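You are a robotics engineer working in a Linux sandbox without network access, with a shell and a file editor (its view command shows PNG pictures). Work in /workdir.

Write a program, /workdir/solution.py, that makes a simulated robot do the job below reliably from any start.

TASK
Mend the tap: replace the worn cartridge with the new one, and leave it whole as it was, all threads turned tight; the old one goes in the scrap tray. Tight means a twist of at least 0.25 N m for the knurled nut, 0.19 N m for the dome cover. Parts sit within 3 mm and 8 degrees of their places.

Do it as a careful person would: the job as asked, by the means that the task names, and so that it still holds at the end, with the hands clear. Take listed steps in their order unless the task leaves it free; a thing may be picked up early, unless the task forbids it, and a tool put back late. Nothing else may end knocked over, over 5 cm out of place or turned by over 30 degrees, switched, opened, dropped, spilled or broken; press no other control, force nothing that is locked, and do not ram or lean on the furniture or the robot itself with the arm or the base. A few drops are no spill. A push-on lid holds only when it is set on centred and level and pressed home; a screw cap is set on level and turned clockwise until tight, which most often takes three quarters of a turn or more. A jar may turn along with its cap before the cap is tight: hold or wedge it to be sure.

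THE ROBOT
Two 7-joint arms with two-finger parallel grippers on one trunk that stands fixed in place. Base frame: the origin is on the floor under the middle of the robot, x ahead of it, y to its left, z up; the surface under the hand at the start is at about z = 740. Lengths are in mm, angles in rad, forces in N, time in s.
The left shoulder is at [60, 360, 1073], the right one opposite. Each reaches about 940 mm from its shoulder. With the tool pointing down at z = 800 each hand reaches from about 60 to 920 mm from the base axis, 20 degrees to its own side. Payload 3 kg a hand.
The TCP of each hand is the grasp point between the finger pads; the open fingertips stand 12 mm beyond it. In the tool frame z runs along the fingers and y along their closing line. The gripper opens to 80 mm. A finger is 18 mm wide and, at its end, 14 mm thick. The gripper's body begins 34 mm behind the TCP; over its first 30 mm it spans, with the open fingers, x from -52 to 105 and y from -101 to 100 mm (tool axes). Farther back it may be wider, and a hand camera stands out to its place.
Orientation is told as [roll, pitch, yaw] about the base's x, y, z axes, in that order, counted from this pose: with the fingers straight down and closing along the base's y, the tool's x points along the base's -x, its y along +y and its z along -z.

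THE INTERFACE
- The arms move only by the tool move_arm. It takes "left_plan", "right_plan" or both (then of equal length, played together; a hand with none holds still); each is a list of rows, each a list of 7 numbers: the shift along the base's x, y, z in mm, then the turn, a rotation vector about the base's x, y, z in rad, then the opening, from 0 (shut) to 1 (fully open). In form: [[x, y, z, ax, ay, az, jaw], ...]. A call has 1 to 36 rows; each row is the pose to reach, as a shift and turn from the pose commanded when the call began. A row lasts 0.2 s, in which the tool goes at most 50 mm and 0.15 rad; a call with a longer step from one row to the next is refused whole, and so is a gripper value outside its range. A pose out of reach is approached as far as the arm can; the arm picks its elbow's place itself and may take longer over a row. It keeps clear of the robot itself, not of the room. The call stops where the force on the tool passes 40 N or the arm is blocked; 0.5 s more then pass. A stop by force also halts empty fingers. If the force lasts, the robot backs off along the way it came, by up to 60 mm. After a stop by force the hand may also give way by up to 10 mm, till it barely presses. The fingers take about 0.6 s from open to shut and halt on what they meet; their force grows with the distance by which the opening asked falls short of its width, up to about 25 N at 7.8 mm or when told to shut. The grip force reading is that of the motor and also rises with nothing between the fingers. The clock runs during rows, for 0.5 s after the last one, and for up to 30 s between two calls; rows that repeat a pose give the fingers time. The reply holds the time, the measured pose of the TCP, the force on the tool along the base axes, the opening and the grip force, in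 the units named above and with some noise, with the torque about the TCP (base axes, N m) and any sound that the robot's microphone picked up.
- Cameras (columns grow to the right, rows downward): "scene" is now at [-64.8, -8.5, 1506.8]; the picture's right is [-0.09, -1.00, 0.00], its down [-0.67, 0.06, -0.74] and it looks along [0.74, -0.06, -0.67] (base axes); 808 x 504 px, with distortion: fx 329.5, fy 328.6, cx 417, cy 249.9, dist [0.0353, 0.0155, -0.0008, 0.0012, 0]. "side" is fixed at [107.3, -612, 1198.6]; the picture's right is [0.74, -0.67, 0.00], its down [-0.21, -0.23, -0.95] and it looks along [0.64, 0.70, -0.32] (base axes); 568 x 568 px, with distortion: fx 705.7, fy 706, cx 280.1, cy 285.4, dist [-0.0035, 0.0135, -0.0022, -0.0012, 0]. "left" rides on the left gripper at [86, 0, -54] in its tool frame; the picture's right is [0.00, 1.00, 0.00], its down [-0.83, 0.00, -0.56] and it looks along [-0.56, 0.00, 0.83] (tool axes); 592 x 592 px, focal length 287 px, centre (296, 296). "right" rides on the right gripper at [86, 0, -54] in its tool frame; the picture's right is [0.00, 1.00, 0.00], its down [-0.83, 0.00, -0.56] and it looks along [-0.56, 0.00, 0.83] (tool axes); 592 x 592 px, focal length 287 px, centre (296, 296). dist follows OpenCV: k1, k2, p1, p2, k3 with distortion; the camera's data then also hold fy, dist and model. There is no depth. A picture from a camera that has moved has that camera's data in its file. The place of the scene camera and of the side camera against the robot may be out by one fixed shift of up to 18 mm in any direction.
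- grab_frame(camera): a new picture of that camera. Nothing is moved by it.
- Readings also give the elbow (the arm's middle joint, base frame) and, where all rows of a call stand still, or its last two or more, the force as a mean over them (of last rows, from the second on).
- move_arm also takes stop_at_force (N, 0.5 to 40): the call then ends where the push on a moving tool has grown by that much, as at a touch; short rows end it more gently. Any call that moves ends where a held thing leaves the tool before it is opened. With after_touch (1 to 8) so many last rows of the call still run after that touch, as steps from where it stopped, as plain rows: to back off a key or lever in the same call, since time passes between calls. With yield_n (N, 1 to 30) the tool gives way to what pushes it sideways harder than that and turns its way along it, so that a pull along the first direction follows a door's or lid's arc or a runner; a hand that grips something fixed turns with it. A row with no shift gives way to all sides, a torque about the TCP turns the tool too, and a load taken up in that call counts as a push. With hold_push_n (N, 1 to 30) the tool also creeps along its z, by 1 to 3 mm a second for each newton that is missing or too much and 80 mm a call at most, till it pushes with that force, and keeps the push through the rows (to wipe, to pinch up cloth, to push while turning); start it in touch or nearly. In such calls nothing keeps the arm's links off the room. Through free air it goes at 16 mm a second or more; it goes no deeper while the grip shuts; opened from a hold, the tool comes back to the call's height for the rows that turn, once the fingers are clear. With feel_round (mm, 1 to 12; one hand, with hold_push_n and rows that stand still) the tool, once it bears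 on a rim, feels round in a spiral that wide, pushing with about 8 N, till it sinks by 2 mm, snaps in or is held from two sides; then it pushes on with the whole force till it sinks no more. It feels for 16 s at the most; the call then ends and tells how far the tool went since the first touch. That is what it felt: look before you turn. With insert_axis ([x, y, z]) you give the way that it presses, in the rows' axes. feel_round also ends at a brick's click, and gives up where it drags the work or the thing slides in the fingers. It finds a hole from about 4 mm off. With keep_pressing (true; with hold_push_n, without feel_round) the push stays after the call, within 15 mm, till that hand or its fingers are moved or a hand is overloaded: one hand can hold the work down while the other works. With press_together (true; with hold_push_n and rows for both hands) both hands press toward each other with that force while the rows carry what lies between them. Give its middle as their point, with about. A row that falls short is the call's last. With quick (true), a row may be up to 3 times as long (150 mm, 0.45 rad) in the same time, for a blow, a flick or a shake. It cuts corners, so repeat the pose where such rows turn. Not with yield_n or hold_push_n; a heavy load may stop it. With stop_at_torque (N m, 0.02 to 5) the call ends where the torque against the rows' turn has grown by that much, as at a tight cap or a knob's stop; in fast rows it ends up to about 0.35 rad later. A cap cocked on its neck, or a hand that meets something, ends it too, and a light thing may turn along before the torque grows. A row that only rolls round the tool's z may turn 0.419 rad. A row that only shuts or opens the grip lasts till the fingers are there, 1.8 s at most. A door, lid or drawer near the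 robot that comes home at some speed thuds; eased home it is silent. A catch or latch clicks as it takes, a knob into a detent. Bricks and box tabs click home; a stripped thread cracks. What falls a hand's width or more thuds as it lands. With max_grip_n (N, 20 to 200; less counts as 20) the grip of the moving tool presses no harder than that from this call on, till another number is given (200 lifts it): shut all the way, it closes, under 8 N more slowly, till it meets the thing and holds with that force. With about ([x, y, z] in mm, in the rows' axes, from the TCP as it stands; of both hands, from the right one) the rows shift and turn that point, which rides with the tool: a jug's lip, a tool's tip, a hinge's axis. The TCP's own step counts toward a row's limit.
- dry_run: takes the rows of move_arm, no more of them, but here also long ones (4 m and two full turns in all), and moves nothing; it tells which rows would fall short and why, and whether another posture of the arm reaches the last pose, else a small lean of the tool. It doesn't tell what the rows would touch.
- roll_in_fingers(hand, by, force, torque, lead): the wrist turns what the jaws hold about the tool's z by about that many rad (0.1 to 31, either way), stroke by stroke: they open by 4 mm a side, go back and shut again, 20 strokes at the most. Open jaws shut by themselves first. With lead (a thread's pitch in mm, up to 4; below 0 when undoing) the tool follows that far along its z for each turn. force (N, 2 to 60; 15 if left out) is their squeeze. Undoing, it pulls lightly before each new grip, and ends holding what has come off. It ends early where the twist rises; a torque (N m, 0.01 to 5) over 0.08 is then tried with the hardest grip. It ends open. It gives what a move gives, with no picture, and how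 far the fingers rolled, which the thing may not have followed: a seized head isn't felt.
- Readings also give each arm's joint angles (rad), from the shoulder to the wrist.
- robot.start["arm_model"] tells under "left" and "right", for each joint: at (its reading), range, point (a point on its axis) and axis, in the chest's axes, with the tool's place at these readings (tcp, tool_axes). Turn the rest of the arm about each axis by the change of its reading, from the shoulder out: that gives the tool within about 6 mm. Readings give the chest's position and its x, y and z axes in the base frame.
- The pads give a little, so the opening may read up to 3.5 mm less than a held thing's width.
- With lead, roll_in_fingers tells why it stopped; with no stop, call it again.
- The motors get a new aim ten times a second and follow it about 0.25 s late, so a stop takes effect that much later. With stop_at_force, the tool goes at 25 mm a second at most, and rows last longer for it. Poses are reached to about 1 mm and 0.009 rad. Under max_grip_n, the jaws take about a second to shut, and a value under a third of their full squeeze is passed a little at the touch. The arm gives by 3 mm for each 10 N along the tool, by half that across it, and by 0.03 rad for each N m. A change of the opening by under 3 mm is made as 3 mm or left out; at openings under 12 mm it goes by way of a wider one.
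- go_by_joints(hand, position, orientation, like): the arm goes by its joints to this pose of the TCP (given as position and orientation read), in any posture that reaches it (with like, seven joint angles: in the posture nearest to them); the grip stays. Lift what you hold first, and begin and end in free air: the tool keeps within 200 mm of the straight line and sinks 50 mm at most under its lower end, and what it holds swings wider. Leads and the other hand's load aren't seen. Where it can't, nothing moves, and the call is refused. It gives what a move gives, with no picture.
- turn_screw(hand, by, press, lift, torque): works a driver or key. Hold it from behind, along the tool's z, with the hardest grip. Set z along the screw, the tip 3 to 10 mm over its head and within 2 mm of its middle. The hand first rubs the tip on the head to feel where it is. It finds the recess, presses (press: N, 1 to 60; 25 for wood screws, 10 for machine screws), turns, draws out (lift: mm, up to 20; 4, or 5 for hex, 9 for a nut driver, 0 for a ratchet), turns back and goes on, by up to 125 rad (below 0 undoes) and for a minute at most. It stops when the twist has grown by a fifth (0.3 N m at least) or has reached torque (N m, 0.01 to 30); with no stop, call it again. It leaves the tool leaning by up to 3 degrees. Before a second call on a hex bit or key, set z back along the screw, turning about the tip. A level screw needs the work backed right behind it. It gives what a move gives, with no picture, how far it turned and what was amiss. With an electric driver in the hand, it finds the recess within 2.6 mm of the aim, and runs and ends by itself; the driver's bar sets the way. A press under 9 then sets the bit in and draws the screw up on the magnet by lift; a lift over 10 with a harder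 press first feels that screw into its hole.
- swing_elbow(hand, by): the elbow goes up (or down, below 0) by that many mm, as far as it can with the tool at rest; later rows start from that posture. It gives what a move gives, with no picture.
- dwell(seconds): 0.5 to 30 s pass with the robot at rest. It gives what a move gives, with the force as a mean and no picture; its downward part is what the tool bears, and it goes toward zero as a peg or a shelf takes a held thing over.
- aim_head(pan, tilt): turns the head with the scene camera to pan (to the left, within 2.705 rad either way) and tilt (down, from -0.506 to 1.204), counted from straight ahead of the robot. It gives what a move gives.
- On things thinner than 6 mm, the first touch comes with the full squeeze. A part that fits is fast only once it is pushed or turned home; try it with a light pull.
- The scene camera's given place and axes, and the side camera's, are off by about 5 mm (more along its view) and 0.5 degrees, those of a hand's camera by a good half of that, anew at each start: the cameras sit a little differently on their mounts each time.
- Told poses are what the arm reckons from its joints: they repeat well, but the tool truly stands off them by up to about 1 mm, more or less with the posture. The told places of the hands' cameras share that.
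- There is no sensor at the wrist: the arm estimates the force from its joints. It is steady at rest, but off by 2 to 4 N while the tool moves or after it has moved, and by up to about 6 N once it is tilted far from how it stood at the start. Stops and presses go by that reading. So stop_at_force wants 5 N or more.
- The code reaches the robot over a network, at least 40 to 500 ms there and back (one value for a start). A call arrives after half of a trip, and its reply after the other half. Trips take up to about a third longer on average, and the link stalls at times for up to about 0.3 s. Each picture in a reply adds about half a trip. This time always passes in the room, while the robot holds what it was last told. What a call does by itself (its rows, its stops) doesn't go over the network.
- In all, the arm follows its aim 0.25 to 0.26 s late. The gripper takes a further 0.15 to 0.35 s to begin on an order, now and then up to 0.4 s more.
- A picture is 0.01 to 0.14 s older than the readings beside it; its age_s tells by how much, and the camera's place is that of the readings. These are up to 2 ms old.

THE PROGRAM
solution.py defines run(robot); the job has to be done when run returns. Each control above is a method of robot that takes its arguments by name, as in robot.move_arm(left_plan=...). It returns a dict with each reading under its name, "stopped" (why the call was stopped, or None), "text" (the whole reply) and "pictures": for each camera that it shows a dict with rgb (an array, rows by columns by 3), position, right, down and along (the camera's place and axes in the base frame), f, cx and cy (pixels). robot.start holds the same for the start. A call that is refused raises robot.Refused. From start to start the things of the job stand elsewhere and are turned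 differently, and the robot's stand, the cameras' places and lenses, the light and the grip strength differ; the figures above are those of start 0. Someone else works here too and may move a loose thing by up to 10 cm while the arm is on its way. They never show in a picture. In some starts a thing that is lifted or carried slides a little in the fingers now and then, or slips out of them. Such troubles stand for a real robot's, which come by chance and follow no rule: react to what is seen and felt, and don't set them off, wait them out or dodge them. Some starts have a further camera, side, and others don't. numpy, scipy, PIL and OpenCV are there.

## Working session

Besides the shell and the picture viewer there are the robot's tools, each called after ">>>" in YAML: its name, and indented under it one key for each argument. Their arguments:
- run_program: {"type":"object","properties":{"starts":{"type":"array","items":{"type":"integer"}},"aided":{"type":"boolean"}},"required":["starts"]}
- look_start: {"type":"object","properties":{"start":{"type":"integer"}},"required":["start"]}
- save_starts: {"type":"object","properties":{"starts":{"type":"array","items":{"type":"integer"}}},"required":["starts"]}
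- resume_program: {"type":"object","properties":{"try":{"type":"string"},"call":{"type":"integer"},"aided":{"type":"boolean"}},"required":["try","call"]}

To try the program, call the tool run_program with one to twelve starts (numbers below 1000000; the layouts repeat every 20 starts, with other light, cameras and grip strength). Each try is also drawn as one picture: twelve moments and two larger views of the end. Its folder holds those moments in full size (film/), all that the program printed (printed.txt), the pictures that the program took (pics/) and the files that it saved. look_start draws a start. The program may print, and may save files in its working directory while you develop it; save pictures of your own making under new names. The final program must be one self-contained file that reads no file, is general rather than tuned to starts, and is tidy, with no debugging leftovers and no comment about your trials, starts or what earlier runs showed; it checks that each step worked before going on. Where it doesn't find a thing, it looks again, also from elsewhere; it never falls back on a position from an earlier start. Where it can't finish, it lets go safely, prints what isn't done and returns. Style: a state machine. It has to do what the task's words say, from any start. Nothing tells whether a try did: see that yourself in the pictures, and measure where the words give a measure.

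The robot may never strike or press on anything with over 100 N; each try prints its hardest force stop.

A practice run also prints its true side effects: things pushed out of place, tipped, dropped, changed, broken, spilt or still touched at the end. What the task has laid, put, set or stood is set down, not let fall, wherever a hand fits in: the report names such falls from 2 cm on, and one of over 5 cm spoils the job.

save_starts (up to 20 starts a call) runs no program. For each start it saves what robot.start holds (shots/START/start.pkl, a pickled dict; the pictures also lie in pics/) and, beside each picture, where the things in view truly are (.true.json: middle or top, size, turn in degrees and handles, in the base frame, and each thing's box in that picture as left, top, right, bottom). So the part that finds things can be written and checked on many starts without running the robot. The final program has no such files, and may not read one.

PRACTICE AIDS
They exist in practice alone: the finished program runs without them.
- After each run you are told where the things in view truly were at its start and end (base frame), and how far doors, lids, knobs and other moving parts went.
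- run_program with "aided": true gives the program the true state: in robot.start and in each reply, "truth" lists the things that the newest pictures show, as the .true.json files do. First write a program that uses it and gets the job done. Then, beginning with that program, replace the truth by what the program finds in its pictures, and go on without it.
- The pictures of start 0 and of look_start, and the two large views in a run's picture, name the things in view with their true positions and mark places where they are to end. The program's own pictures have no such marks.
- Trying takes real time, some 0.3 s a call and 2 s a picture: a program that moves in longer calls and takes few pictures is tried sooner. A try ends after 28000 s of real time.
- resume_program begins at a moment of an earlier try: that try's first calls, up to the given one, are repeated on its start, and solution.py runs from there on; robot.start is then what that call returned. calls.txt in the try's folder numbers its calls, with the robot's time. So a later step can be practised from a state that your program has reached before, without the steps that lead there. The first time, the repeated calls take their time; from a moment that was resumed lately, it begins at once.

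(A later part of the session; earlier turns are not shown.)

```bash
cd /workdir && for r in 019_start13 019_start19 019_start9 028_start18 028_start5 041_start4; do echo "=== $r"; awk '/STATE PICK_UP new/{p=1} p{print} /STATE PICK_UP knurled/{if(p)exit}' runs/$r/log.txt | grep -v "picture\|dry" | tail -24 | cut -c1-235; done
```

```text
=== 019_start13
 257  372.1    move l 8 [-76.7 -41.2   0. ] -0.88  -> [465.6, -181.6, 951.9] [0.002, 0.0, -0.377] F [-0.6, 1.1, 0.3] Mz 0.24 op 44.9 0.1 
 258  373.6    move l 5 [   0.     0.  -107.4] 0.00  -> [466.0, -181.8, 844.5] [0.0, 0.0, -0.374] F [-2.2, -2.3, -0.8] Mz 0.13 op 44.9 0.0 
 260  374.6    move l 1 [ 0.7 -1.2  0. ] 0.00  -> [465.4, -182.9, 844.5] [0.0, 0.0, -0.374] F [-1.3, -1.7, -1.0] Mz 0.14 op 44.9 0.1 
 261  377.4    move l 11 [  0.    0.  -40.5] 0.00 {'stop_at_force': 10} -> [465.9, -183.0, 804.3] [0.0, 0.0, -0.374] F [-0.6, 2.5, -0.9] Mz 0.23 op 44.9 0.0 
 262  378.9    move l 2 [0. 0. 0.] 0.00 {'max_grip_n': 200} -> [465.9, -183.0, 804.5] [0.002, 0.0, -0.374] F [-0.6, 2.7, -0.8] Mz 0.23 op 23.8 32.4 
 263  380.1    move l 3 [ 0.  0. 12.] 0.00 {'stop_at_force': 11} -> [466.0, -183.3, 816.5] [0.0, 0.0, -0.375] F [-0.2, 0.1, -0.8] Mz 0.2 op 23.8 31.6 
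 264  380.1 HELD new cartridge True [ 2.3  0.8 -1.5] tilt 0.7 | [ 467.8 -183.5  763. ] yaw -107.3 tilt 0.7 ERR [ 1.5  0.  -1. ] -5.3 truetilt 0
 264  380.1 STATE SEAT new cartridge left
 266  383.3    move l 7 [  0.    0.  154.6] 0.00  -> [466.1, -182.8, 971.2] [0.0, 0.002, -0.374] F [-0.8, 1.1, -1.4] Mz 0.1 op 23.8 32.4 
 267  386.1    move l 11 [170.2 158.    0. ] -1.28  -> [636.3, -25.4, 971.1] [0.0, 0.0, -1.651] F [-0.8, 0.4, -1.7] Mz 0.28 op 23.8 32.2 
 268  386.1 TAP [642.   45.2 752.4] yaw 179.3 tilt 0.0 ERR [1.  1.2 0.4] -0.7 truetilt 0 [0.75, 0.75]
 269  387.6    move l 3 [ 5.3 70.4  0. ] 0.00  -> [641.2, 45.6, 970.5] [0.0, 0.0, -1.649] F [-0.6, 1.6, -2.0] Mz 0.07 op 23.8 32.3 
 270  388.8    move l 3 [  0.   -0.  -41.2] 0.00  -> [641.4, 45.4, 929.9] [0.0, 0.0, -1.651] F [-0.2, 0.1, -0.2] Mz 0.17 op 23.8 32.3 
 271  388.8 HELD new cartridge True [ 1.4  0.6 -1.4] tilt 1.1 | [641.8  45.  876.5] yaw 177.7 tilt 1.1 ERR [ 0.3 -0.2 -0.5] -7.3 truetilt 0
 272  390.8    move l 2 [-0.4  0.4 -5.5] 0.03  -> [641.7, 45.8, 923.6] [-0.002, 0.0, -1.616] F [-0.7, 1.0, -0.8] Mz 0.18 op 23.8 31.7 
 273  397.2    move l 29 [  0.    0.  -42.3] 0.00 {'stop_at_force': 8} -> [641.4, 45.2, 882.5] [-0.002, 0.0, -1.618] F [-0.7, -1.7, 0.3] Mz 0.15 op 23.8 32.3 
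 273  397.2 SINK True foot [-0.3 -0.4 -1.3]
 273  397.2 STATE FASTEN new cartridge left
 274  398.6    move l 2 [0. 0. 0.] 0.00  -> [641.4, 45.4, 882.0] [-0.002, 0.002, -1.618] F [-0.6, -1.1, 0.1] Mz 0.06 op 37.0 0.1 
 275  399.7    move l 3 [ 0.   0.  70.3] 0.00  -> [641.1, 46.7, 952.2] [-0.002, 0.002, -1.618] F [-1.1, -1.2, -0.5] Mz 0.16 op 37.0 0.1 
 277  401.2    move l 3 [ -3.2 -70.3   0. ] 0.00  -> [638.2, -24.2, 951.5] [-0.002, 0.002, -1.616] F [-0.1, 0.9, -0.4] Mz 0.17 op 37.0 0.1 
 278  401.2 TAP [642.5  44.7 752.4] yaw -176.3 tilt 0.0 ERR [1.5 0.7 0.4] 3.7 truetilt 0 [0.68, 0.75]
 278  401.2 STATE CHOOSE new cartridge left
 278  401.2 STATE PICK_UP knurled nut left
=== 019_start19
 282  424.8    move l 2 [0. 0. 0.] 0.00 {'max_grip_n': 200} -> [549.6, -159.1, 804.3] [0.005, 0.004, -1.223] F [-2.6, 0.9, 0.0] Mz 0.15 op 23.9 31.7 
 283  426.0    move l 3 [ 0.  0. 12.] 0.00 {'stop_at_force': 11} -> [549.6, -159.1, 816.0] [0.005, 0.004, -1.223] F [-2.5, 1.0, -2.8] Mz 0.11 op 23.9 32.2 
 284  426.0 HELD new cartridge True [ 0.8 -1.5  0.1] tilt 0.5 | [ 549.1 -160.3  764.1] yaw 44.0 tilt 0.7 ERR [-0.9 -1.2  0.1] -1.0 truetilt 1
 284  426.0 STATE SEAT new cartridge left
 286  429.4    move l 7 [  0.   0. 153.] 0.00  -> [549.6, -159.1, 969.6] [0.0, 0.005, -1.225] F [-1.4, -1.0, -1.5] Mz 0.02 op 23.9 31.9 
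 287  434.8    move l 20 [167.8 318.7   0. ] 2.37  -> [717.2, 158.6, 969.0] [0.0, 0.005, 1.14] F [-1.0, 3.0, -0.6] Mz 0.07 op 23.6 32.3 
 288  434.8 TAP [688.9  94.2 752.4] yaw -179.7 tilt 0.0 ERR [-0.1 -0.8  0.4] 0.3 truetilt 0 [0.73, 0.67]
 289  436.4    move l 3 [-28.9 -65.3   0. ] 0.01  -> [688.9, 93.9, 969.3] [0.0, 0.005, 1.152] F [-0.7, 0.2, -2.2] Mz 0.08 op 23.8 31.8 
 290  438.4    move l 3 [  0.    0.  -41.2] 0.00  -> [688.7, 94.1, 927.6] [0.0, 0.005, 1.15] F [0.2, -0.3, -0.2] Mz 0.06 op 23.8 31.8 
 291  438.4 HELD new cartridge True [-1.8 -0.4 -1.2] tilt 1.4 | [687.8  93.3 874.4] yaw -178.2 tilt 1.2 ERR [-0.7  0.1 -0.6] -3.2 truetilt 0
 292  440.5    move l 2 [ 0.8  0.6 -4.2] -0.03  -> [689.8, 94.8, 924.0] [0.0, 0.005, 1.127] F [-0.4, -0.7, -0.4] Mz 0.04 op 23.8 32.1 
 293  446.3    move l 29 [  0.    0.  -42.9] 0.00 {'stop_at_force': 8} -> [689.4, 95.1, 889.8] [0.0, 0.005, 1.127] F [-2.3, 1.5, 1.3] Mz 0.15 op 23.8 32.0 ['stopped in row 26 (left hand): the force on the tool changed by as much as was
 294  447.3    move l 2 [ 0.   0.  -2.5] -0.00  -> [689.5, 95.1, 889.7] [0.002, 0.007, 1.127] F [-3.6, 1.9, 5.0] Mz 0.13 op 23.8 31.4 
 295  448.2    move l 1 [0.  0.  2.5] 0.00  -> [689.4, 95.1, 889.8] [0.0, 0.005, 1.128] F [-2.3, 1.1, 1.4] Mz 0.15 op 23.8 31.5 
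 296  452.3    move l 4 [0. 0. 0.] 0.00 {'hold_push_n': 8, 'feel_round': 3} -> [690.0, 96.5, 882.1] [0.0, 0.0, 1.128] F [-2.2, 0.9, 1.5] Mz 0.14 op 23.8 32.2 ['the left tool went since the first touch: [0.4, 1.3, -7.5]', 'stopped in ro
 297  453.2    move l 1 [ 0.  0. -1.] 0.00 {'stop_at_force': 8} -> [690.0, 96.5, 882.1] [0.0, -0.002, 1.128] F [-2.3, 1.3, 2.8] Mz 0.13 op 23.8 32.7 
 297  453.2 SINK True foot [ 0.4  1.8 -1.5]
 297  453.2 STATE FASTEN new cartridge left
 298  454.4    move l 2 [0. 0. 0.] 0.00  -> [690.0, 96.4, 881.1] [0.0, -0.002, 1.128] F [-1.8, 0.9, 0.5] Mz 0.14 op 36.7 0.0 
 299  455.6    move l 3 [ 0.   0.  71.3] 0.00  -> [689.7, 96.9, 952.8] [0.0, 0.0, 1.128] F [-0.2, 0.1, -1.4] Mz 0.07 op 36.7 0.1 
 301  456.8    move l 2 [28.8 61.   0. ] 0.00  -> [719.2, 157.9, 951.9] [0.0, 0.002, 1.126] F [0.2, 1.4, 0.1] Mz 0.04 op 36.7 0.1 
 302  456.8 TAP [688.8  94.6 752.4] yaw -179.9 tilt 0.0 ERR [-0.2 -0.4  0.4] 0.1 truetilt 0 [0.74, 0.67]
 302  456.8 STATE CHOOSE new cartridge left
 302  456.8 STATE PICK_UP knurled nut left
=== 019_start9
 273  427.2    move r 5 [   0.     0.  -107.5] 0.00  -> [688.8, -101.0, 845.3] [-0.002, -0.002, 0.117] F [-0.5, 1.1, 0.6] Mz -0.03 op 44.7 0.1 
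 275  428.4    move r 1 [ 0.7 -0.   0. ] 0.00  -> [689.8, -101.3, 845.0] [-0.002, -0.002, 0.117] F [-2.1, 1.7, 0.6] Mz -0.04 op 44.7 0.1 
 276  431.3    move r 11 [  0.    0.  -40.5] 0.00 {'stop_at_force': 10} -> [689.5, -100.8, 804.1] [-0.002, -0.002, 0.117] F [0.6, -1.0, -0.5] Mz 0.17 op 44.7 0.1 
 277  432.8    move r 2 [0. 0. 0.] 0.00 {'max_grip_n': 200} -> [689.5, -100.8, 804.3] [-0.002, -0.002, 0.117] F [0.7, -1.0, -0.4] Mz 0.18 op 23.8 34.2 
 278  434.1    move r 3 [ 0.  0. 12.] 0.00 {'stop_at_force': 11} -> [689.1, -101.1, 816.4] [-0.002, -0.002, 0.117] F [0.5, -2.2, -1.3] Mz -0.27 op 23.8 34.2 
 279  434.1 HELD new cartridge True [-0.  -0.6 -0.1] tilt 0.5 | [ 688.9 -101.8  764.3] yaw 143.9 tilt 0.4 ERR [-0.4  0.1  0.3] -1.1 truetilt 1
 279  434.1 STATE SEAT new cartridge right
 281  437.8    move r 7 [  0.    0.  153.2] 0.00  -> [689.2, -100.9, 969.5] [-0.002, -0.002, 0.117] F [-0.6, -1.5, -2.1] Mz -0.18 op 23.8 34.2 
 282  442.7    move r 21 [-57.3 234.1   0. ] 2.42  -> [631.9, 133.3, 969.8] [0.0, 0.0, 2.533] F [0.0, -1.8, -0.6] Mz -0.16 op 23.8 33.6 
 283  442.7 TAP [689.   93.7 752.2] yaw 179.7 tilt 0.0 ERR [-1.  -1.3  0.2] -0.3 truetilt 0 [0.74, 0.83]
 284  446.9    move r 15 [ 57.7 -39.7   0. ] -1.80  -> [689.9, 93.6, 969.9] [0.0, -0.002, 0.737] F [-1.4, 0.3, -1.0] Mz -0.11 op 23.8 33.9 
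 285  448.2    move r 3 [  0.    0.  -41.1] 0.00  -> [689.8, 93.7, 929.0] [0.0, -0.004, 0.74] F [-1.6, 0.9, -0.2] Mz 0.02 op 23.8 33.5 
 286  448.2 HELD new cartridge True [ 0.1 -0.4 -0.8] tilt 1.6 | [689.1  92.8 876.2] yaw 177.2 tilt 1.4 ERR [-0.4 -0.2  0.2] -3.8 truetilt 1
 287  450.4    move r 2 [ 0.8  1.1 -4.8] 0.04  -> [691.0, 94.4, 923.4] [0.0, -0.002, 0.78] F [-1.6, 0.4, -0.9] Mz 0.0 op 23.8 33.9 
 288  451.3    move r 1 [-0.6  0.1  0. ] 0.00  -> [689.8, 94.6, 923.6] [0.0, -0.002, 0.78] F [-0.7, -0.2, -0.6] Mz 0.01 op 23.8 33.9 
 289  457.8    move r 29 [  0.    0.  -43.1] 0.00 {'stop_at_force': 8} -> [690.3, 95.1, 882.2] [-0.002, -0.002, 0.78] F [-0.6, -2.1, 4.4] Mz 0.17 op 23.8 34.1 
 289  457.8 SINK True foot [ 0.6  0.3 -0.8]
 289  457.8 STATE FASTEN new cartridge right
 290  459.3    move r 2 [0. 0. 0.] 0.00  -> [690.3, 95.1, 880.6] [-0.002, -0.002, 0.78] F [0.4, -1.8, 1.9] Mz 0.2 op 36.9 0.2 
 291  460.6    move r 3 [ 0.   0.  71.8] 0.00  -> [689.3, 94.3, 952.6] [-0.002, -0.002, 0.78] F [-0.6, 0.0, -1.1] Mz -0.1 op 36.9 0.1 
 293  464.1    move r 13 [-47.9  50.1   0. ] 1.50  -> [642.1, 144.7, 952.0] [0.0, 0.0, 2.283] F [0.9, -0.8, -0.2] Mz -0.02 op 36.9 0.0 
 294  464.1 TAP [688.8  93.4 752.2] yaw 179.6 tilt 0.0 ERR [-1.2 -1.6  0.2] -0.4 truetilt 0 [0.75, 0.67]
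 294  464.1 STATE CHOOSE new cartridge right
 294  464.1 STATE PICK_UP knurled nut right
=== 028_start18
1537 3530.7    move l 3 [-48.  -71.8   0. ] 0.22  -> [702.5, -21.8, 952.1] [0.002, -0.007, 1.21] F [2.4, 0.4, 1.6] Mz -0.2 op 44.8 0.0 
1538 3532.3    move l 5 [   0.     0.  -107.4] 0.00  -> [702.5, -22.3, 845.0] [0.002, -0.005, 1.208] F [0.4, 2.3, 1.8] Mz 0.03 op 44.8 0.0 
1540 3533.4    move l 1 [-1.1 -0.7  0. ] 0.00  -> [701.0, -23.5, 844.4] [0.003, -0.005, 1.206] F [0.6, 2.5, 1.4] Mz 0.02 op 44.8 0.2 
1541 3536.2    move l 11 [  0.    0.  -40.5] 0.00 {'stop_at_force': 10} -> [701.4, -23.8, 804.1] [0.003, -0.005, 1.206] F [-0.5, 2.5, 2.7] Mz 0.05 op 44.8 0.1 
1542 3537.6    move l 2 [0. 0. 0.] 0.00 {'max_grip_n': 200} -> [701.3, -23.8, 804.2] [0.004, -0.005, 1.208] F [-0.6, 2.4, 2.9] Mz 0.09 op 23.8 31.0 
1543 3538.9    move l 3 [ 0.  0. 12.] 0.00 {'stop_at_force': 11} -> [701.1, -23.2, 815.6] [0.004, -0.005, 1.206] F [-1.0, 2.1, 1.0] Mz -0.1 op 23.8 30.6 
1544 3538.9 HELD new cartridge True [2.6 0.3 0.4] tilt 1.1 | [702.  -21.3 764. ] yaw 91.7 tilt 0.8 ERR [0.9 2.2 0. ] -0.3 truetilt 0
1544 3538.9 STATE SEAT new cartridge left
1552 3542.3    move l 7 [  0.    0.  152.8] 0.00  -> [700.8, -23.4, 968.6] [0.004, -0.005, 1.206] F [1.0, 2.2, 1.2] Mz -0.08 op 23.8 31.0 
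1553 3548.0    move l 25 [-21.4 151.1   0. ] -2.94  -> [679.2, 128.1, 969.2] [0.0, -0.002, -1.733] F [-1.3, 2.2, 0.0] Mz -0.09 op 23.8 30.9 
1554 3548.0 TAP [690.1 197.3 752.3] yaw -179.8 tilt 0.0 ERR [0.1 1.3 0.3] 0.2 truetilt 0 [0.73, 0.67]
1555 3551.9    move l 15 [10.3 69.7  0. ] -1.79  -> [690.0, 197.1, 968.8] [0.002, -0.005, 2.754] F [-1.2, 0.6, 1.5] Mz 0.0 op 23.8 31.5 
1556 3553.2    move l 3 [  0.    0.  -41.3] 0.00  -> [690.3, 197.7, 926.9] [0.004, -0.005, 2.756] F [1.5, 0.8, -0.4] Mz -0.02 op 23.8 31.1 
1557 3553.2 HELD new cartridge True [ 2.3 -0.6 -0.5] tilt 1.9 | [689.7 198.6 874.5] yaw -179.5 tilt 1.6 ERR [-0.8  1.6 -0.5] -0.5 truetilt 0
1558 3554.6    move l 2 [ 0.3 -1.  -4.6] -0.00  -> [690.3, 196.4, 922.9] [0.002, -0.005, 2.756] F [0.6, 2.3, 0.4] Mz 0.12 op 23.8 30.8 
1559 3561.0    move l 29 [  0.    0.  -42.7] 0.00 {'stop_at_force': 8} -> [691.0, 196.3, 882.2] [0.002, -0.005, 2.756] F [0.6, 4.3, 7.0] Mz 0.01 op 23.6 30.7 
1559 3561.0 SINK True foot [ 0.4  0.  -0.5]
1559 3561.0 STATE FASTEN new cartridge left
1560 3562.8    move l 2 [0. 0. 0.] 0.00  -> [691.0, 196.3, 882.2] [0.002, -0.005, 2.756] F [1.1, 3.0, 3.1] Mz 0.02 op 36.6 0.1 
1561 3564.1    move l 3 [ 0.   0.  71.7] 0.00  -> [690.2, 196.5, 952.0] [0.004, -0.003, 2.756] F [1.0, 2.0, 1.7] Mz 0.03 op 36.6 0.0 
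1563 3566.2    move l 3 [-65.   27.7   0. ] 0.00  -> [625.7, 223.1, 952.0] [0.002, -0.005, 2.756] F [1.6, 1.3, 2.3] Mz 0.0 op 36.6 0.0 
1564 3566.2 TAP [689.8 197.3 752.3] yaw -179.6 tilt 0.0 ERR [-0.2  1.3  0.3] 0.4 truetilt 0 [0.79, 0.92]
1564 3566.2 STATE CHOOSE new cartridge left
1564 3566.2 STATE PICK_UP knurled nut left
=== 028_start5
 406  646.0    move l 2 [ 1.1  1.1 -5.2] 0.00  -> [691.0, 96.6, 921.9] [-0.002, 0.002, 1.15] F [-0.2, 0.1, -0.1] Mz -0.12 op 23.7 27.0 
 407  646.8    move l 1 [-0.1  0.3  0. ] 0.00  -> [691.0, 96.5, 922.0] [-0.002, 0.002, 1.15] F [-0.2, 0.1, -0.2] Mz -0.12 op 23.7 27.0 
 408  647.5    move l 1 [-0.1  0.3  0. ] 0.00  -> [691.0, 96.5, 922.0] [-0.002, 0.002, 1.15] F [-0.2, 0.1, -0.2] Mz -0.12 op 23.7 27.1 
 409  648.3    move l 1 [-0.1  0.3  0. ] 0.00  -> [691.1, 97.9, 921.7] [-0.002, 0.002, 1.15] F [0.7, 0.5, -1.0] Mz -0.14 op 23.7 26.8 
 410  651.5    move l 13 [  0.    0.  -18.8] 0.00 {'stop_at_force': 8} -> [690.7, 97.6, 903.4] [-0.002, 0.002, 1.15] F [0.4, -0.6, -0.6] Mz 0.06 op 23.7 26.8 
 411  653.1    move l 3 [0. 0. 0.] 0.00  -> [690.8, 97.6, 903.5] [-0.002, 0.002, 1.15] F [0.4, -0.6, -0.1] Mz 0.06 op 33.7 0.1 
 411  653.1 PRINT INJECT new cartridge at [ -0.8  -2.  151.3] tilt [0.0, 0.0]
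 411  653.1 PRINT SEAT: injected
 411  653.1 STATE RECOVER new cartridge left
 412  654.1    move l 2 [ 0.   0.  49.1] 0.00  -> [690.6, 97.7, 952.5] [0.0, -0.008, 1.15] F [0.7, 1.3, -0.1] Mz -0.12 op 33.7 0.0 
 412  654.1 STATE CHOOSE new cartridge left
 412  654.1 STATE CHECK_PLACE new cartridge left
 416  660.0    move l 25 [ -8.3 -18.6   0. ] -2.90  -> [682.6, 78.5, 952.2] [0.0, -0.005, -1.751] F [0.4, 0.5, 0.3] Mz -0.18 op 33.7 0.0 
 417  660.9    move l 2 [-0.7 -1.5  0. ] -0.23  -> [681.7, 77.0, 952.1] [0.0, -0.004, -1.983] F [0.8, -0.1, 0.5] Mz -0.12 op 33.7 0.2 
 420  665.0    move l 16 [27.9 16.7  0. ] 1.90  -> [709.1, 93.7, 952.5] [-0.004, -0.003, -0.082] F [0.3, 0.4, -0.2] Mz -0.01 op 33.7 0.2 
 421  665.0 SEATED new cartridge [689.7  95.6 830.6] yaw -179.7 tilt 0.0 ERR [-0.8 -0.6  0.6] -3.7 truetilt 0
 421  665.0 LOCATE new cartridge [689.7  95.6 830.6] yaw -179.7 tilt 0.0 ERR [-0.8 -0.6  0.6] -3.7 truetilt 0
 421  665.0 STATE CHOOSE new cartridge left
 421  665.0 STATE FASTEN new cartridge left
 422  666.7    move l 2 [0. 0. 0.] 0.00  -> [709.2, 94.0, 952.2] [-0.004, -0.003, -0.084] F [0.4, 0.1, 0.4] Mz -0.03 op 45.6 0.0 
 424  668.0    move l 2 [49.8 -4.1  0. ] 0.00  -> [759.5, 89.7, 951.6] [-0.002, -0.002, -0.086] F [-0.5, -0.7, -0.2] Mz -0.14 op 45.6 0.0 
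 425  668.0 TAP [689.7  95.7 752.6] yaw -179.4 tilt 0.0 ERR [-0.3  0.7  0.6] 0.6 truetilt 0 [0.79, 0.83]
 425  668.0 STATE CHOOSE new cartridge left
 425  668.0 STATE PICK_UP knurled nut left
=== 041_start4
 301  438.1    move l 11 [  0.    0.  -40.5] 0.00 {'stop_at_force': 10} -> [603.3, -46.3, 804.1] [-0.007, -0.002, 0.923] F [3.0, -0.9, 2.0] Mz -0.03 op 44.9 0.0 
 302  439.6    move l 2 [0. 0. 0.] 0.00 {'max_grip_n': 200} -> [602.9, -45.9, 803.9] [-0.007, -0.002, 0.923] F [2.5, -1.2, 1.8] Mz -0.06 op 23.8 42.8 
 303  440.8    move l 3 [ 0.  0. 12.] 0.00 {'stop_at_force': 11} -> [603.2, -45.7, 815.8] [-0.007, -0.002, 0.923] F [0.8, -0.8, -2.2] Mz 0.03 op 23.8 43.4 
 304  440.8 HELD new cartridge True [1.1 0.5 0.4] tilt 1.0 | [603.  -45.  764.2] yaw 87.8 tilt 0.8 ERR [0.  0.5 0.2] 0.8 truetilt 0
 304  440.8 STATE SEAT new cartridge left
 306  443.3    move l 7 [  0.   0. 153.] 0.00  -> [603.5, -45.9, 969.1] [-0.005, -0.002, 0.923] F [0.5, 0.8, -1.3] Mz 0.11 op 23.8 43.4 
 307  448.9    move l 25 [-46.9 117.5   0. ] -2.99  -> [556.1, 71.3, 968.7] [-0.006, -0.006, -2.06] F [1.5, -1.1, -0.3] Mz 0.14 op 23.8 42.7 
 308  452.3    move l 14 [-26.3  65.8   0. ] -1.67  -> [529.7, 137.0, 969.1] [-0.005, 0.0, 2.553] F [3.7, 0.9, 0.3] Mz 0.12 op 23.8 42.7 
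 309  452.3 TAP [588.3  97.6 752.6] yaw -179.4 tilt 0.0 ERR [-0.7  0.5  0.6] -0.4 truetilt 0 [0.77, 0.75]
 310  453.7    move l 3 [ 57.6 -40.    0. ] -0.01  -> [588.1, 97.9, 968.5] [-0.005, -0.003, 2.536] F [-2.1, -0.8, 0.7] Mz 0.06 op 23.8 43.4 
 311  455.1    move l 3 [  0.    0.  -41.3] 0.00  -> [587.7, 97.3, 928.0] [-0.005, -0.003, 2.536] F [1.9, 0.4, 1.0] Mz 0.21 op 23.8 43.3 
 312  455.1 HELD new cartridge True [ 1.4 -0.1  0.9] tilt 1.1 | [587.3  97.8 877. ] yaw -179.8 tilt 0.9 ERR [-0.2  0.9  1. ] 1.2 truetilt 0
 313  456.7    move l 3 [ 0.4 -0.2 -6.1] 0.00  -> [587.7, 97.3, 922.0] [-0.005, -0.003, 2.536] F [1.5, 0.3, 0.6] Mz 0.17 op 23.8 43.3 
 314  457.5    move l 1 [ 0.5 -0.1  0. ] 0.00  -> [589.1, 97.3, 921.7] [-0.005, -0.003, 2.536] F [1.6, -0.3, 0.1] Mz 0.18 op 23.8 42.9 
 315  458.3    move l 1 [-0.2 -0.1  0. ] 0.00  -> [589.0, 97.3, 921.6] [-0.005, -0.003, 2.536] F [1.8, -0.3, 0.1] Mz 0.19 op 23.8 43.3 
 316  464.7    move l 29 [  0.    0.  -42.5] 0.00 {'stop_at_force': 8} -> [588.7, 97.2, 881.9] [-0.004, -0.003, 2.536] F [1.8, 1.8, 6.3] Mz 0.25 op 23.8 43.0 
 316  464.7 SINK True foot [-0.   0.1  0.3]
 316  464.7 STATE FASTEN new cartridge left
 317  466.5    move l 2 [0. 0. 0.] 0.00  -> [588.7, 97.2, 881.9] [-0.005, -0.003, 2.536] F [2.7, 0.8, 2.3] Mz 0.28 op 36.7 0.0 
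 318  468.4    move l 3 [ 0.   0.  72.9] 0.00  -> [589.0, 97.1, 951.2] [-0.005, -0.003, 2.536] F [1.1, 0.2, 0.6] Mz 0.14 op 36.7 0.1 
 320  470.5    move l 3 [-58.5  39.9   0. ] 0.00  -> [530.2, 137.5, 951.3] [-0.005, -0.003, 2.536] F [1.2, -0.9, 1.4] Mz 0.09 op 36.7 0.0 
 321  470.5 TAP [588.6  97.3 752.6] yaw -179.4 tilt 0.0 ERR [-0.4  0.2  0.6] -0.4 truetilt 0 [0.8, 0.75]
 321  470.5 STATE CHOOSE new cartridge left
 321  470.5 STATE PICK_UP knurled nut left
```

```bash
cd /workdir && sed -n 1,470p solution.py
```

```text
"""Replace the worn cartridge of a mixer tap and put the tap together again.

The program is a state machine (class Job).  Things are found by laying edge
and colour models of the kit's parts over the pictures.  Lengths are in mm,
angles in rad, forces in N.  A part's own frame has its origin in the middle of
its foot and its x axis along its lug, handle or spout.
"""
from collections import Counter
from contextlib import contextmanager, suppress
from dataclasses import dataclass, field, replace
from enum import Enum, auto

import cv2
import numpy as np
from scipy.spatial import cKDTree
from scipy.spatial.transform import Rotation

UP = np.array([0.0, 0.0, 1.0])
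TABLE_HEIGHT = 740.0
BOARD_THICKNESS = 12.0


class Trouble(Exception):
    """A step did not work; the state machine decides how to go on."""


class OutOfSight(Trouble):
    """No camera can be brought over a place."""


class Slip(Trouble):
    """What the fingers held has left them."""


# ------------------------------------------------------------------ geometry

def turned(yaw):
    return Rotation.from_rotvec([0.0, 0.0, yaw]).as_matrix()


def pitched(angle):
    return Rotation.from_rotvec([0.0, angle, 0.0]).as_matrix()


def heading(yaw):
    return np.array([np.cos(yaw), np.sin(yaw), 0.0])


def wrapped(angle):
    return (angle + np.pi) % (2 * np.pi) - np.pi


def at_height(point, z):
    return np.array([point[0], point[1], z], float)


def apart(a, b):
    """Horizontal distance between two points."""
    return float(np.hypot(a[0] - b[0], a[1] - b[1]))


def unit(vector):
    return vector / np.linalg.norm(vector)


def span(half, step):
    count = int(round(half / step))
    return np.arange(-count, count + 1) * step


def lattice(xs, ys, zs=(0.0,)):
    return np.stack(np.meshgrid(xs, ys, zs), -1).reshape(-1, 3).astype(float)


@dataclass(eq=False)
class Pose:
    position: np.ndarray
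    axes: np.ndarray

    @property
    def yaw(self):
        return float(np.arctan2(self.axes[1, 0], self.axes[0, 0]))

    @property
    def tilt(self):
        return float(np.arccos(np.clip(self.axes[2, 2], -1, 1)))

    def outward(self, points):
        """From this frame into the base frame."""
        return np.asarray(points, float) @ self.axes.T + self.position

    def inward(self, points):
        """From the base frame into this frame."""
        return (np.asarray(points, float) - self.position) @ self.axes

    def along(self, distance):
        """Shifted along its own z."""
        return Pose(self.outward(distance * UP), self.axes)

    def times(self, other):
        return Pose(self.outward(other.position), self.axes @ other.axes)

    def inverse(self):
        return Pose(self.inward(np.zeros(3)), self.axes.T)

    def seen_from(self, frame):
        return frame.inverse().times(self)

    def nudged(self, change):
        """Shifted by change[:3] and turned by change[3:], in the base's axes."""
        return Pose(self.position + change[:3],
                    Rotation.from_rotvec(change[3:6]).as_matrix() @ self.axes)


# ------------------------------------------------------------------- the kit

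def ring(radius, z, count=40, centre=(0.0, 0.0)):
    """Edge points of a level circle: rows of a point and its tangent."""
    a = (np.arange(count) + 0.5) * 2 * np.pi / count
    return np.c_[centre[0] + radius * np.cos(a), centre[1] + radius * np.sin(a),
                 np.full(count, z), -np.sin(a), np.cos(a), np.zeros(count)]


def line(start, end, count):
    start, way = np.array(start, float), np.subtract(end, start)
    share = (np.arange(count)[:, None] + 0.5) / count
    return np.c_[start + share * way, np.tile(unit(way), (count, 1))]


def path(corners, count):
    return np.vstack([line(a, b, count) for a, b in zip(corners, corners[1:])])


def rectangle(x0, x1, half_y, z, count):
    return path([(x0, -half_y, z), (x1, -half_y, z), (x1, half_y, z),
                 (x0, half_y, z), (x0, -half_y, z)], count)


@dataclass(eq=False)
class Shape:
    """What a camera sees of a thing, in the thing's own frame."""
    edges: np.ndarray
    solids: list = field(default_factory=list)   # tubes: inner and outer radius, foot, top
    skins: list = field(default_factory=list)    # pairs of a material and points on it
    outlined: bool = False                       # the tubes' outlines count as edges too

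    def raised(self, z):
        return Shape(self.edges + [0, 0, z, 0, 0, 0],
                     [(a, b, foot + z, top + z) for a, b, foot, top in self.solids],
                     [(material, points[:, :3] + z * UP) for material, points in self.skins],
                     self.outlined)

    def __add__(self, other):
        return Shape(np.vstack([self.edges, other.edges]), self.solids + other.solids,
                     self.skins + other.skins, self.outlined)

    @property
    def cloud(self):
        """Points all over the thing's outside."""
        rings = [ring(outer, z, 20) for _, outer, foot, top in self.solids
                 for z in np.linspace(foot, top, int((top - foot) / 8) + 2)]
        return np.vstack(rings + [self.edges])[:, :3]

    def visible(self, points, eye):
        rays = eye - points[:, :3]
        rays /= np.linalg.norm(rays, axis=1, keepdims=True)
        probes = points[:, None, :3] + rays[:, None] * np.arange(1.5, 150, 1.5)[:, None]
        radius, z = np.hypot(probes[..., 0], probes[..., 1]), probes[..., 2]
        free = np.ones(len(points), bool)
        for inner, outer, foot, top in self.solids:
            free &= ~((radius > inner) & (radius < outer - 0.4)
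                      & (z > foot + 0.4) & (z < top - 0.4)).any(1)
        return free

    def outlines(self, eye):
        """Where the tubes' sides turn away from this point."""
        away, lines = np.hypot(eye[0], eye[1]), []
        for _, outer, foot, top in self.solids:
            count = int((top - foot) * away / np.linalg.norm(eye) / 2)
            for side in (-1, 1) if count and away > outer else ():
                rim = outer * heading(np.arctan2(eye[1], eye[0]) + side * np.arccos(outer / away))
                lines.append(line(rim + foot * UP, rim + top * UP, count))
        return lines

    def seen_from(self, eye):
        """The shape without what it hides of itself from this point."""
        edges = np.vstack([self.edges] + (self.outlines(eye) if self.outlined else []))
        skins = [(material, points[self.visible(points, eye)]) for material, points in self.skins]
        return Shape(edges[self.visible(edges, eye)], self.solids, [skin for skin in skins if len(skin[1])],
                     self.outlined)


@dataclass(eq=False)
class Part:
    name: str
    shape: Shape            # what of it is round
    width: float            # between the fingers
    waist: float            # the middle of the band that they take, above its foot
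    grip: float             # the TCP above its foot
    height: float
    seat: float             # its foot above the tap's foot when it is home
    key: Shape = None       # what tells which way it points
    inside: Shape = None    # the walls of a hollow part, with the edges within
    most_tilt: float = np.pi    # at which it can come to rest
    likeness: float = 1.0       # from which it counts as seen when it lies askew
    turns: int = 0          # length of its thread
    tight: float = 0.0      # twist that the task asks for, N m

    @property
    def whole(self):
        return self.shape + self.key if self.key else self.shape

    @property
    def middle(self):
        return float(self.shape.edges[:, 2].mean())

    @property
    def diameters(self):
        return [2 * outer for _, outer, _, _ in self.shape.solids]

    @property
    def all_round(self):
        """Its round shape as it is seen from any side."""
        if self.inside:
            return Shape(np.vstack([self.shape.edges, self.inside.edges]), self.inside.solids, outlined=True)
        return Shape(self.shape.edges, self.shape.solids, self.shape.skins, outlined=True)

    def shape_at(self, pose):
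        """The whole shape to look for when it has this attitude."""
        if pose.tilt < 0.5:
            return self.whole
        return self.all_round + self.key if self.key else self.all_round


def cartridge(name, material):
    lug = path([(17.4, -3.4, 37), (20.3, -3.4, 37), (20.3, 3.4, 37), (17.4, 3.4, 37)], 3)
    stem = rectangle(-4.45, 4.45, 4.45, 71.5, 4)
    solids = [(-1, 17.4, 0, 38), (-1, 12.3, 37, 52), (-1, 5, 51, 71)]
    body = Shape(np.vstack([ring(17.4, 38), ring(12.3, 52, 28), ring(17.3, 0)]), solids,
                 [(material, np.vstack([ring(15, 38, 10), ring(9, 52, 8), ring(17.4, 10, 9), ring(17.4, 26, 8)]))])
    key = Shape(np.vstack([lug, lug, stem]), solids,
                [(material, line((19, -3, 37), (19, 3, 37), 3))])
    return Part(name, body, width=24.5, waist=45, grip=52, height=72, seat=78, key=key,
                most_tilt=0.6 * np.pi, likeness=0.77)


HANDLE_LENGTH = 100.0
LEVER = Part(
    'lever',
    Shape(np.vstack([ring(20, 23, 48), ring(21.8, 0)]),
          [(-1, 20, 0, 23), (-1, 21.8, 0, 8), (-1, 10, 22, 25)]),
    width=44, waist=10, grip=15, height=34, seat=133,
    key=Shape(np.vstack([ring(1.8, 26.6, 8, (8, 4)), ring(1.8, 26.6, 8, (8, -4)),
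                         line((25, 8.4, 22.8), (99, 8.1, 34.4), 12),
                         line((25, -8.4, 22.8), (99, -8.1, 34.4), 12),
                         line((99, -8, 34.4), (99, 8, 34.4), 4),
                         rectangle(-4.8, 4.8, 4.8, 0, 3)])))
HANDLE = np.vstack([line((24, y, z), (99, y, z + 11.6), 25)[:, :3] for y in (-8, 0, 8) for z in (15, 22.8)])
DOME = Part(
    'dome cover',
    Shape(np.vstack([ring(26, 21.3), ring(14.25, 25.1), ring(27.5, 0)]),
          [(14.7, 27.5, 0, 19), (14.7, 20, 18, 24.5)]),
    width=55, waist=10, grip=15, height=25, seat=104, turns=2, tight=0.19,
    inside=Shape(np.vstack([ring(25.2, 0), ring(20.8, 21.5), ring(14.1, 21.5)]),
                 [(25.6, 27.5, 0, 19), (22.5, 26, 18, 21.5), (14.7, 22.9, 21.3, 24.6)]))
NUT = Part(
    'knurled nut',
    Shape(np.vstack([ring(23.75, 14.2), ring(12.9, 14.2), ring(24.2, 0)]),
          [(13.3, 24.2, 0, 14)]),
    width=48.5, waist=7, grip=13.5, height=14, seat=106, turns=3, tight=0.25,
    inside=Shape(np.vstack([ring(21.2, 0), ring(21.2, 9.5), ring(12.9, 9.5)]),
                 [(21.7, 24.2, 0, 14), (13.3, 22.1, 9.3, 14)]))
WORN = cartridge('worn cartridge', 'rusty')
NEW = cartridge('new cartridge', 'blue')
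PITCH = 1.5

BLOCK_HEIGHT = 32.0
BLOCK = Shape(rectangle(-55, 84.7, 99.8, BLOCK_HEIGHT, 20), [(-1, 27.3, 30, 104)],
              [('oak', lattice((-35, 15, 65), (-80, -55, 55, 80), (BLOCK_HEIGHT,)))])
BODY = Shape(np.vstack([ring(27.1, 104), ring(20.9, 115), ring(18.7, 115.5)]),
             [(18.9, 20.9, 103, 115)])
COLLAR_HEIGHT = 116.0
TRAY_FLOOR = 4.0
TRAY_HEIGHT = 28.0
TRAY = Shape(rectangle(-64, 64, 54, TRAY_HEIGHT, 12),
             skins=[('red', lattice((-45, 0, 45), (-35, 0, 35), (15,)))])

# In the tap's frame: the block's top with the spout, and the end of the room that is free behind the board.
TAP_BULK = np.vstack([lattice(np.linspace(-55, 85, 15), span(100, 10), (BLOCK_HEIGHT,)),
                      lattice(np.arange(30, 190, 10), (-13, 0, 13), (60, 80, 100))])
ROOM_BEHIND = 112.0
BACKDROP = np.vstack([lattice((-ROOM_BEHIND - 0.35 * height,), span(600, 15), (height,))
                      for height in range(0, 290, 20)])


def tap_shape(stack, proud=0.0):
    """The tap on its block with these parts in their places, the topmost so much too high."""
    shape = BLOCK + BODY
    for part in stack:
        seated = (part.whole if part is LEVER else part.shape).raised(part.seat + proud * (part is stack[-1]))
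        if part.turns:
            seated.solids = [(-1, *solid[1:]) for solid in seated.solids]
        shape = shape + Shape(seated.edges, seated.solids)
    return shape


# --------------------------------------------------------------------- sight

# Materials by their tint, which is (log R/G, log G/B) less that of the board, and by how spotty they are.
MATERIALS = {
    'beige': lambda u, v, spots: (abs(u - 0.04) < 0.2) & (abs(v - 0.04) < 0.2),
    'rusty': lambda u, v, spots: (abs(u - 0.09) < 0.23) & (abs(v - 0.2) < 0.33) & (spots > 2.5),
    'oak': lambda u, v, spots: (u > 0.02) & (u < 0.35) & (v > 0.07) & (v < 0.35),
    'blue': lambda u, v, spots: (u < -0.25) & (v < -0.42),
    'red': lambda u, v, spots: (u > 0.25) & (v < 0.08),
}
HAND_COVERS_FROM_ROW = 530


def grain_of(image, blur):
    """Each pixel's edge direction as a complex number of twice its angle; small where no edge is."""
    red, green, blue = cv2.split(cv2.GaussianBlur(image, (0, 0), blur))
    doubled, power = 0, (0.02 / (0.5 + blur)) ** 2
    for channel in ((red + green + blue) / 3, red - green, green - blue):
        gx, gy = (cv2.Sobel(channel, cv2.CV_32F, *order) / 8 for order in ((1, 0), (0, 1)))
        doubled, power = doubled + (gy - 1j * gx) ** 2, power + gx * gx + gy * gy
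    return doubled / power


def spots_of(image):
    """How much a picture varies round each pixel in its calmest direction, as against its usual pixel."""
    light = cv2.GaussianBlur(image[..., 1:].mean(2), (0, 0), 1.0)
    gx, gy = (cv2.Sobel(light, cv2.CV_32F, *order) for order in ((1, 0), (0, 1)))
    xx, yy, xy = (cv2.GaussianBlur(product, (0, 0), 3.0) for product in (gx * gx, gy * gy, gx * gy))
    spots = np.sqrt(np.maximum((xx + yy) / 2 - np.hypot((xx - yy) / 2, xy), 0))
    return spots / np.clip(np.median(spots), 0.04, 0.07)


class View:
    """A picture with its camera.  `mount` corrects the camera's told place and axes."""

    def __init__(self, picture, on_hand, mount=np.zeros(6), board_tint=np.zeros(2)):
        self.told = Pose(np.array(picture['position'], float),
                         Rotation.from_matrix(np.c_[picture['right'], picture['down'],
                                                    picture['along']]).as_matrix())
        self.focal = np.array([picture['f'], picture.get('fy', picture['f'])], np.float32)
        self.centre = np.array([picture['cx'], picture['cy']], np.float32)
        self.rgb = np.ascontiguousarray(picture['rgb'][:HAND_COVERS_FROM_ROW if on_hand else None])
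        if picture.get('dist') is not None:
            lens = np.r_[np.c_[np.diag(self.focal), self.centre], [UP]]
            self.rgb = cv2.undistort(self.rgb, lens, np.array(picture['dist'], float))
        self.size = np.array(self.rgb.shape[1::-1])
        smooth = cv2.GaussianBlur(self.rgb.astype(np.float32), (0, 0), 0.7)
        self.lab = cv2.cvtColor(smooth / 255, cv2.COLOR_RGB2Lab)
        self.log = np.log(smooth + 8)
        self.tint = cv2.GaussianBlur(-np.diff(self.log, axis=2), (0, 0), 0.8) - board_tint
        self.spots = spots_of(self.log)
        self.grains, self.unexplained = {}, np.ones(self.rgb.shape[:2], np.uint8)
        self.remount(mount)

    def remount(self, mount):
        self.camera = self.told.times(Pose(mount[:3], Rotation.from_rotvec(mount[3:]).as_matrix()))

    def project(self, points):
        local = self.camera.inward(points)
        return local[..., :2] / np.maximum(local[..., 2:], 1.0) * self.focal + self.centre

    def shows(self, pixels, margin=0):
        return ((pixels >= margin) & (pixels <= self.size - 1 - margin)).all(-1)

    def sample(self, image, pixels):
        index = np.rint(np.clip(pixels, 0, self.size - 1)).astype(int)
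        return image[index[..., 1], index[..., 0]]

    def made_of(self, material, points):
        pixels = self.project(points)
        tint = self.sample(self.tint, pixels)
        return MATERIALS[material](tint[..., 0], tint[..., 1], self.sample(self.spots, pixels)) & self.shows(pixels)

    def usual_tint(self, points):
        """The tint of the brighter half of these points."""
        pixels = self.project(points)
        pixels = pixels[self.shows(pixels)]
        if len(pixels) < 20:
            return np.zeros(2)
        light = self.sample(self.log, pixels).sum(1)
        return np.median(self.sample(self.tint, pixels)[light >= np.median(light)], axis=0)

    def grain(self, blur):
        blur = round(max(blur, 0.5) * 2) / 2
        if blur not in self.grains:
            grain = grain_of(self.log, blur) * self.unexplained
            self.grains[blur] = np.dstack([grain.real, grain.imag]).astype(np.float32)
        return self.grains[blur]

    def pass_over(self, points):
        """Blot out a thing that is known to be there, so that nothing else is matched to it."""
        pixels = self.project(points)
        if self.shows(pixels, -100).all():
            cv2.fillConvexPoly(self.unexplained, cv2.convexHull(np.int32(np.rint(pixels))), 0)
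            self.grains.clear()

    def nearest_edges(self, points, tangents, reach):
        """Where the picture has an edge across each model point: place, normal, weight."""
        pixels = self.project(points)
        along = self.project(points + 0.1 * tangents) - pixels
        along /= np.linalg.norm(along, axis=1, keepdims=True) + 1e-9
        normals = along[:, ::-1] * [1, -1]
        steps = span(reach + 1, 0.5)
        profile = 0
        for side in (-1.5, 0.0, 1.5):
            probes = (pixels + side * along)[:, None] + steps[:, None] * normals[:, None]
            probes = np.clip(probes, -10, 2000).astype(np.float32)
            profile = profile + cv2.remap(self.lab, probes[..., 0], probes[..., 1], cv2.INTER_LINEAR) / 3
        slope = np.linalg.norm((profile[:, 2:] - profile[:, :-2]) * [1, 1.5, 1.5], axis=2)
        before, here, after, steps = slope[:, :-2], slope[:, 1:-1], slope[:, 2:], steps[2:-2]
        merit = ((here >= before) & (here > after)) * np.minimum(here, 12) * np.exp(-(steps / reach) ** 2)
        best = merit.argmax(1)
        a, b, c = (values[np.arange(len(best)), best] for values in (before, here, after))
        offset = steps[best] + np.clip(0.25 * (a - c) / np.minimum(a - 2 * b + c, -1e-6), -0.5, 0.5)
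        found = (merit.max(1) > 0) & (b > 1.0) & self.shows(pixels, reach + 2)
        return pixels + offset[:, None] * normals, normals, found * np.minimum(b / 6, 1)


def skin_match(view, shape, positions, axes):
    """The share of a shape's coloured points that look right, for each position."""
    shares = [view.made_of(material, positions[:, None] + points[:, :3] @ axes.T).mean(1)
              for material, points in shape.skins]
    return np.mean(shares, axis=0) if shares else np.ones(len(positions))


def edge_match(view, shape, positions, axes, blur):
    """How well the picture's edges run along the shape's, up to 1, for each position."""
    if not len(shape.edges):
        return np.zeros(len(positions))
    turn = axes.T @ view.camera.axes
    origins, offsets, tangents = (np.float32(vectors.T) for vectors in (
        view.camera.inward(positions), shape.edges[:, :3] @ turn, shape.edges[:, 3:] @ turn))
    points = origins[:, :, None] + offsets[:, None]
    x, y = points[:2] / np.maximum(points[2], 1)
    dx, dy = tangents[0] - x * tangents[2], tangents[1] - y * tangents[2]
    grain = cv2.remap(view.grain(blur), x * view.focal[0] + view.centre[0], y * view.focal[1] + view.centre[1],
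                      cv2.INTER_NEAREST)
    square = dx * dx + dy * dy + 1e-9
    cosine, sine = (dx * dx - dy * dy) / square, 2 * dx * dy / square
    if not shape.outlined:
        return (grain[..., 0] * cosine + grain[..., 1] * sine).mean(1)
    # Seen from its side a tube is mostly parallel lines, which must not be enough for a match.
    weight = np.sqrt(square)
    weight /= weight.sum(1, keepdims=True)
    cosine, sine = (part - (weight * part).sum(1, keepdims=True) for part in (cosine, sine))
    return ((weight * (grain[..., 0] * cosine + grain[..., 1] * sine)).sum(1)
            / np.maximum((weight * (cosine * cosine + sine * sine)).sum(1), 0.5))


def match(view, shape, pose):
    """Edge and colour match of a shape at one pose."""
    shape, place = shape.seen_from(pose.inward(view.camera.position)), pose.position[None]
    return (float(edge_match(view, shape, place, pose.axes, 0.5)[0]),
            float(skin_match(view, shape, place, pose.axes)[0]))


def likeness(matches):
    """Edge and colour match in one number."""
    edges, colour = matches
    return edges + 0.4 * colour


def looks_like(views, part, shape, pose):
    return np.mean([likeness(match(view, shape, pose)) for view in views]) > part.likeness
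```

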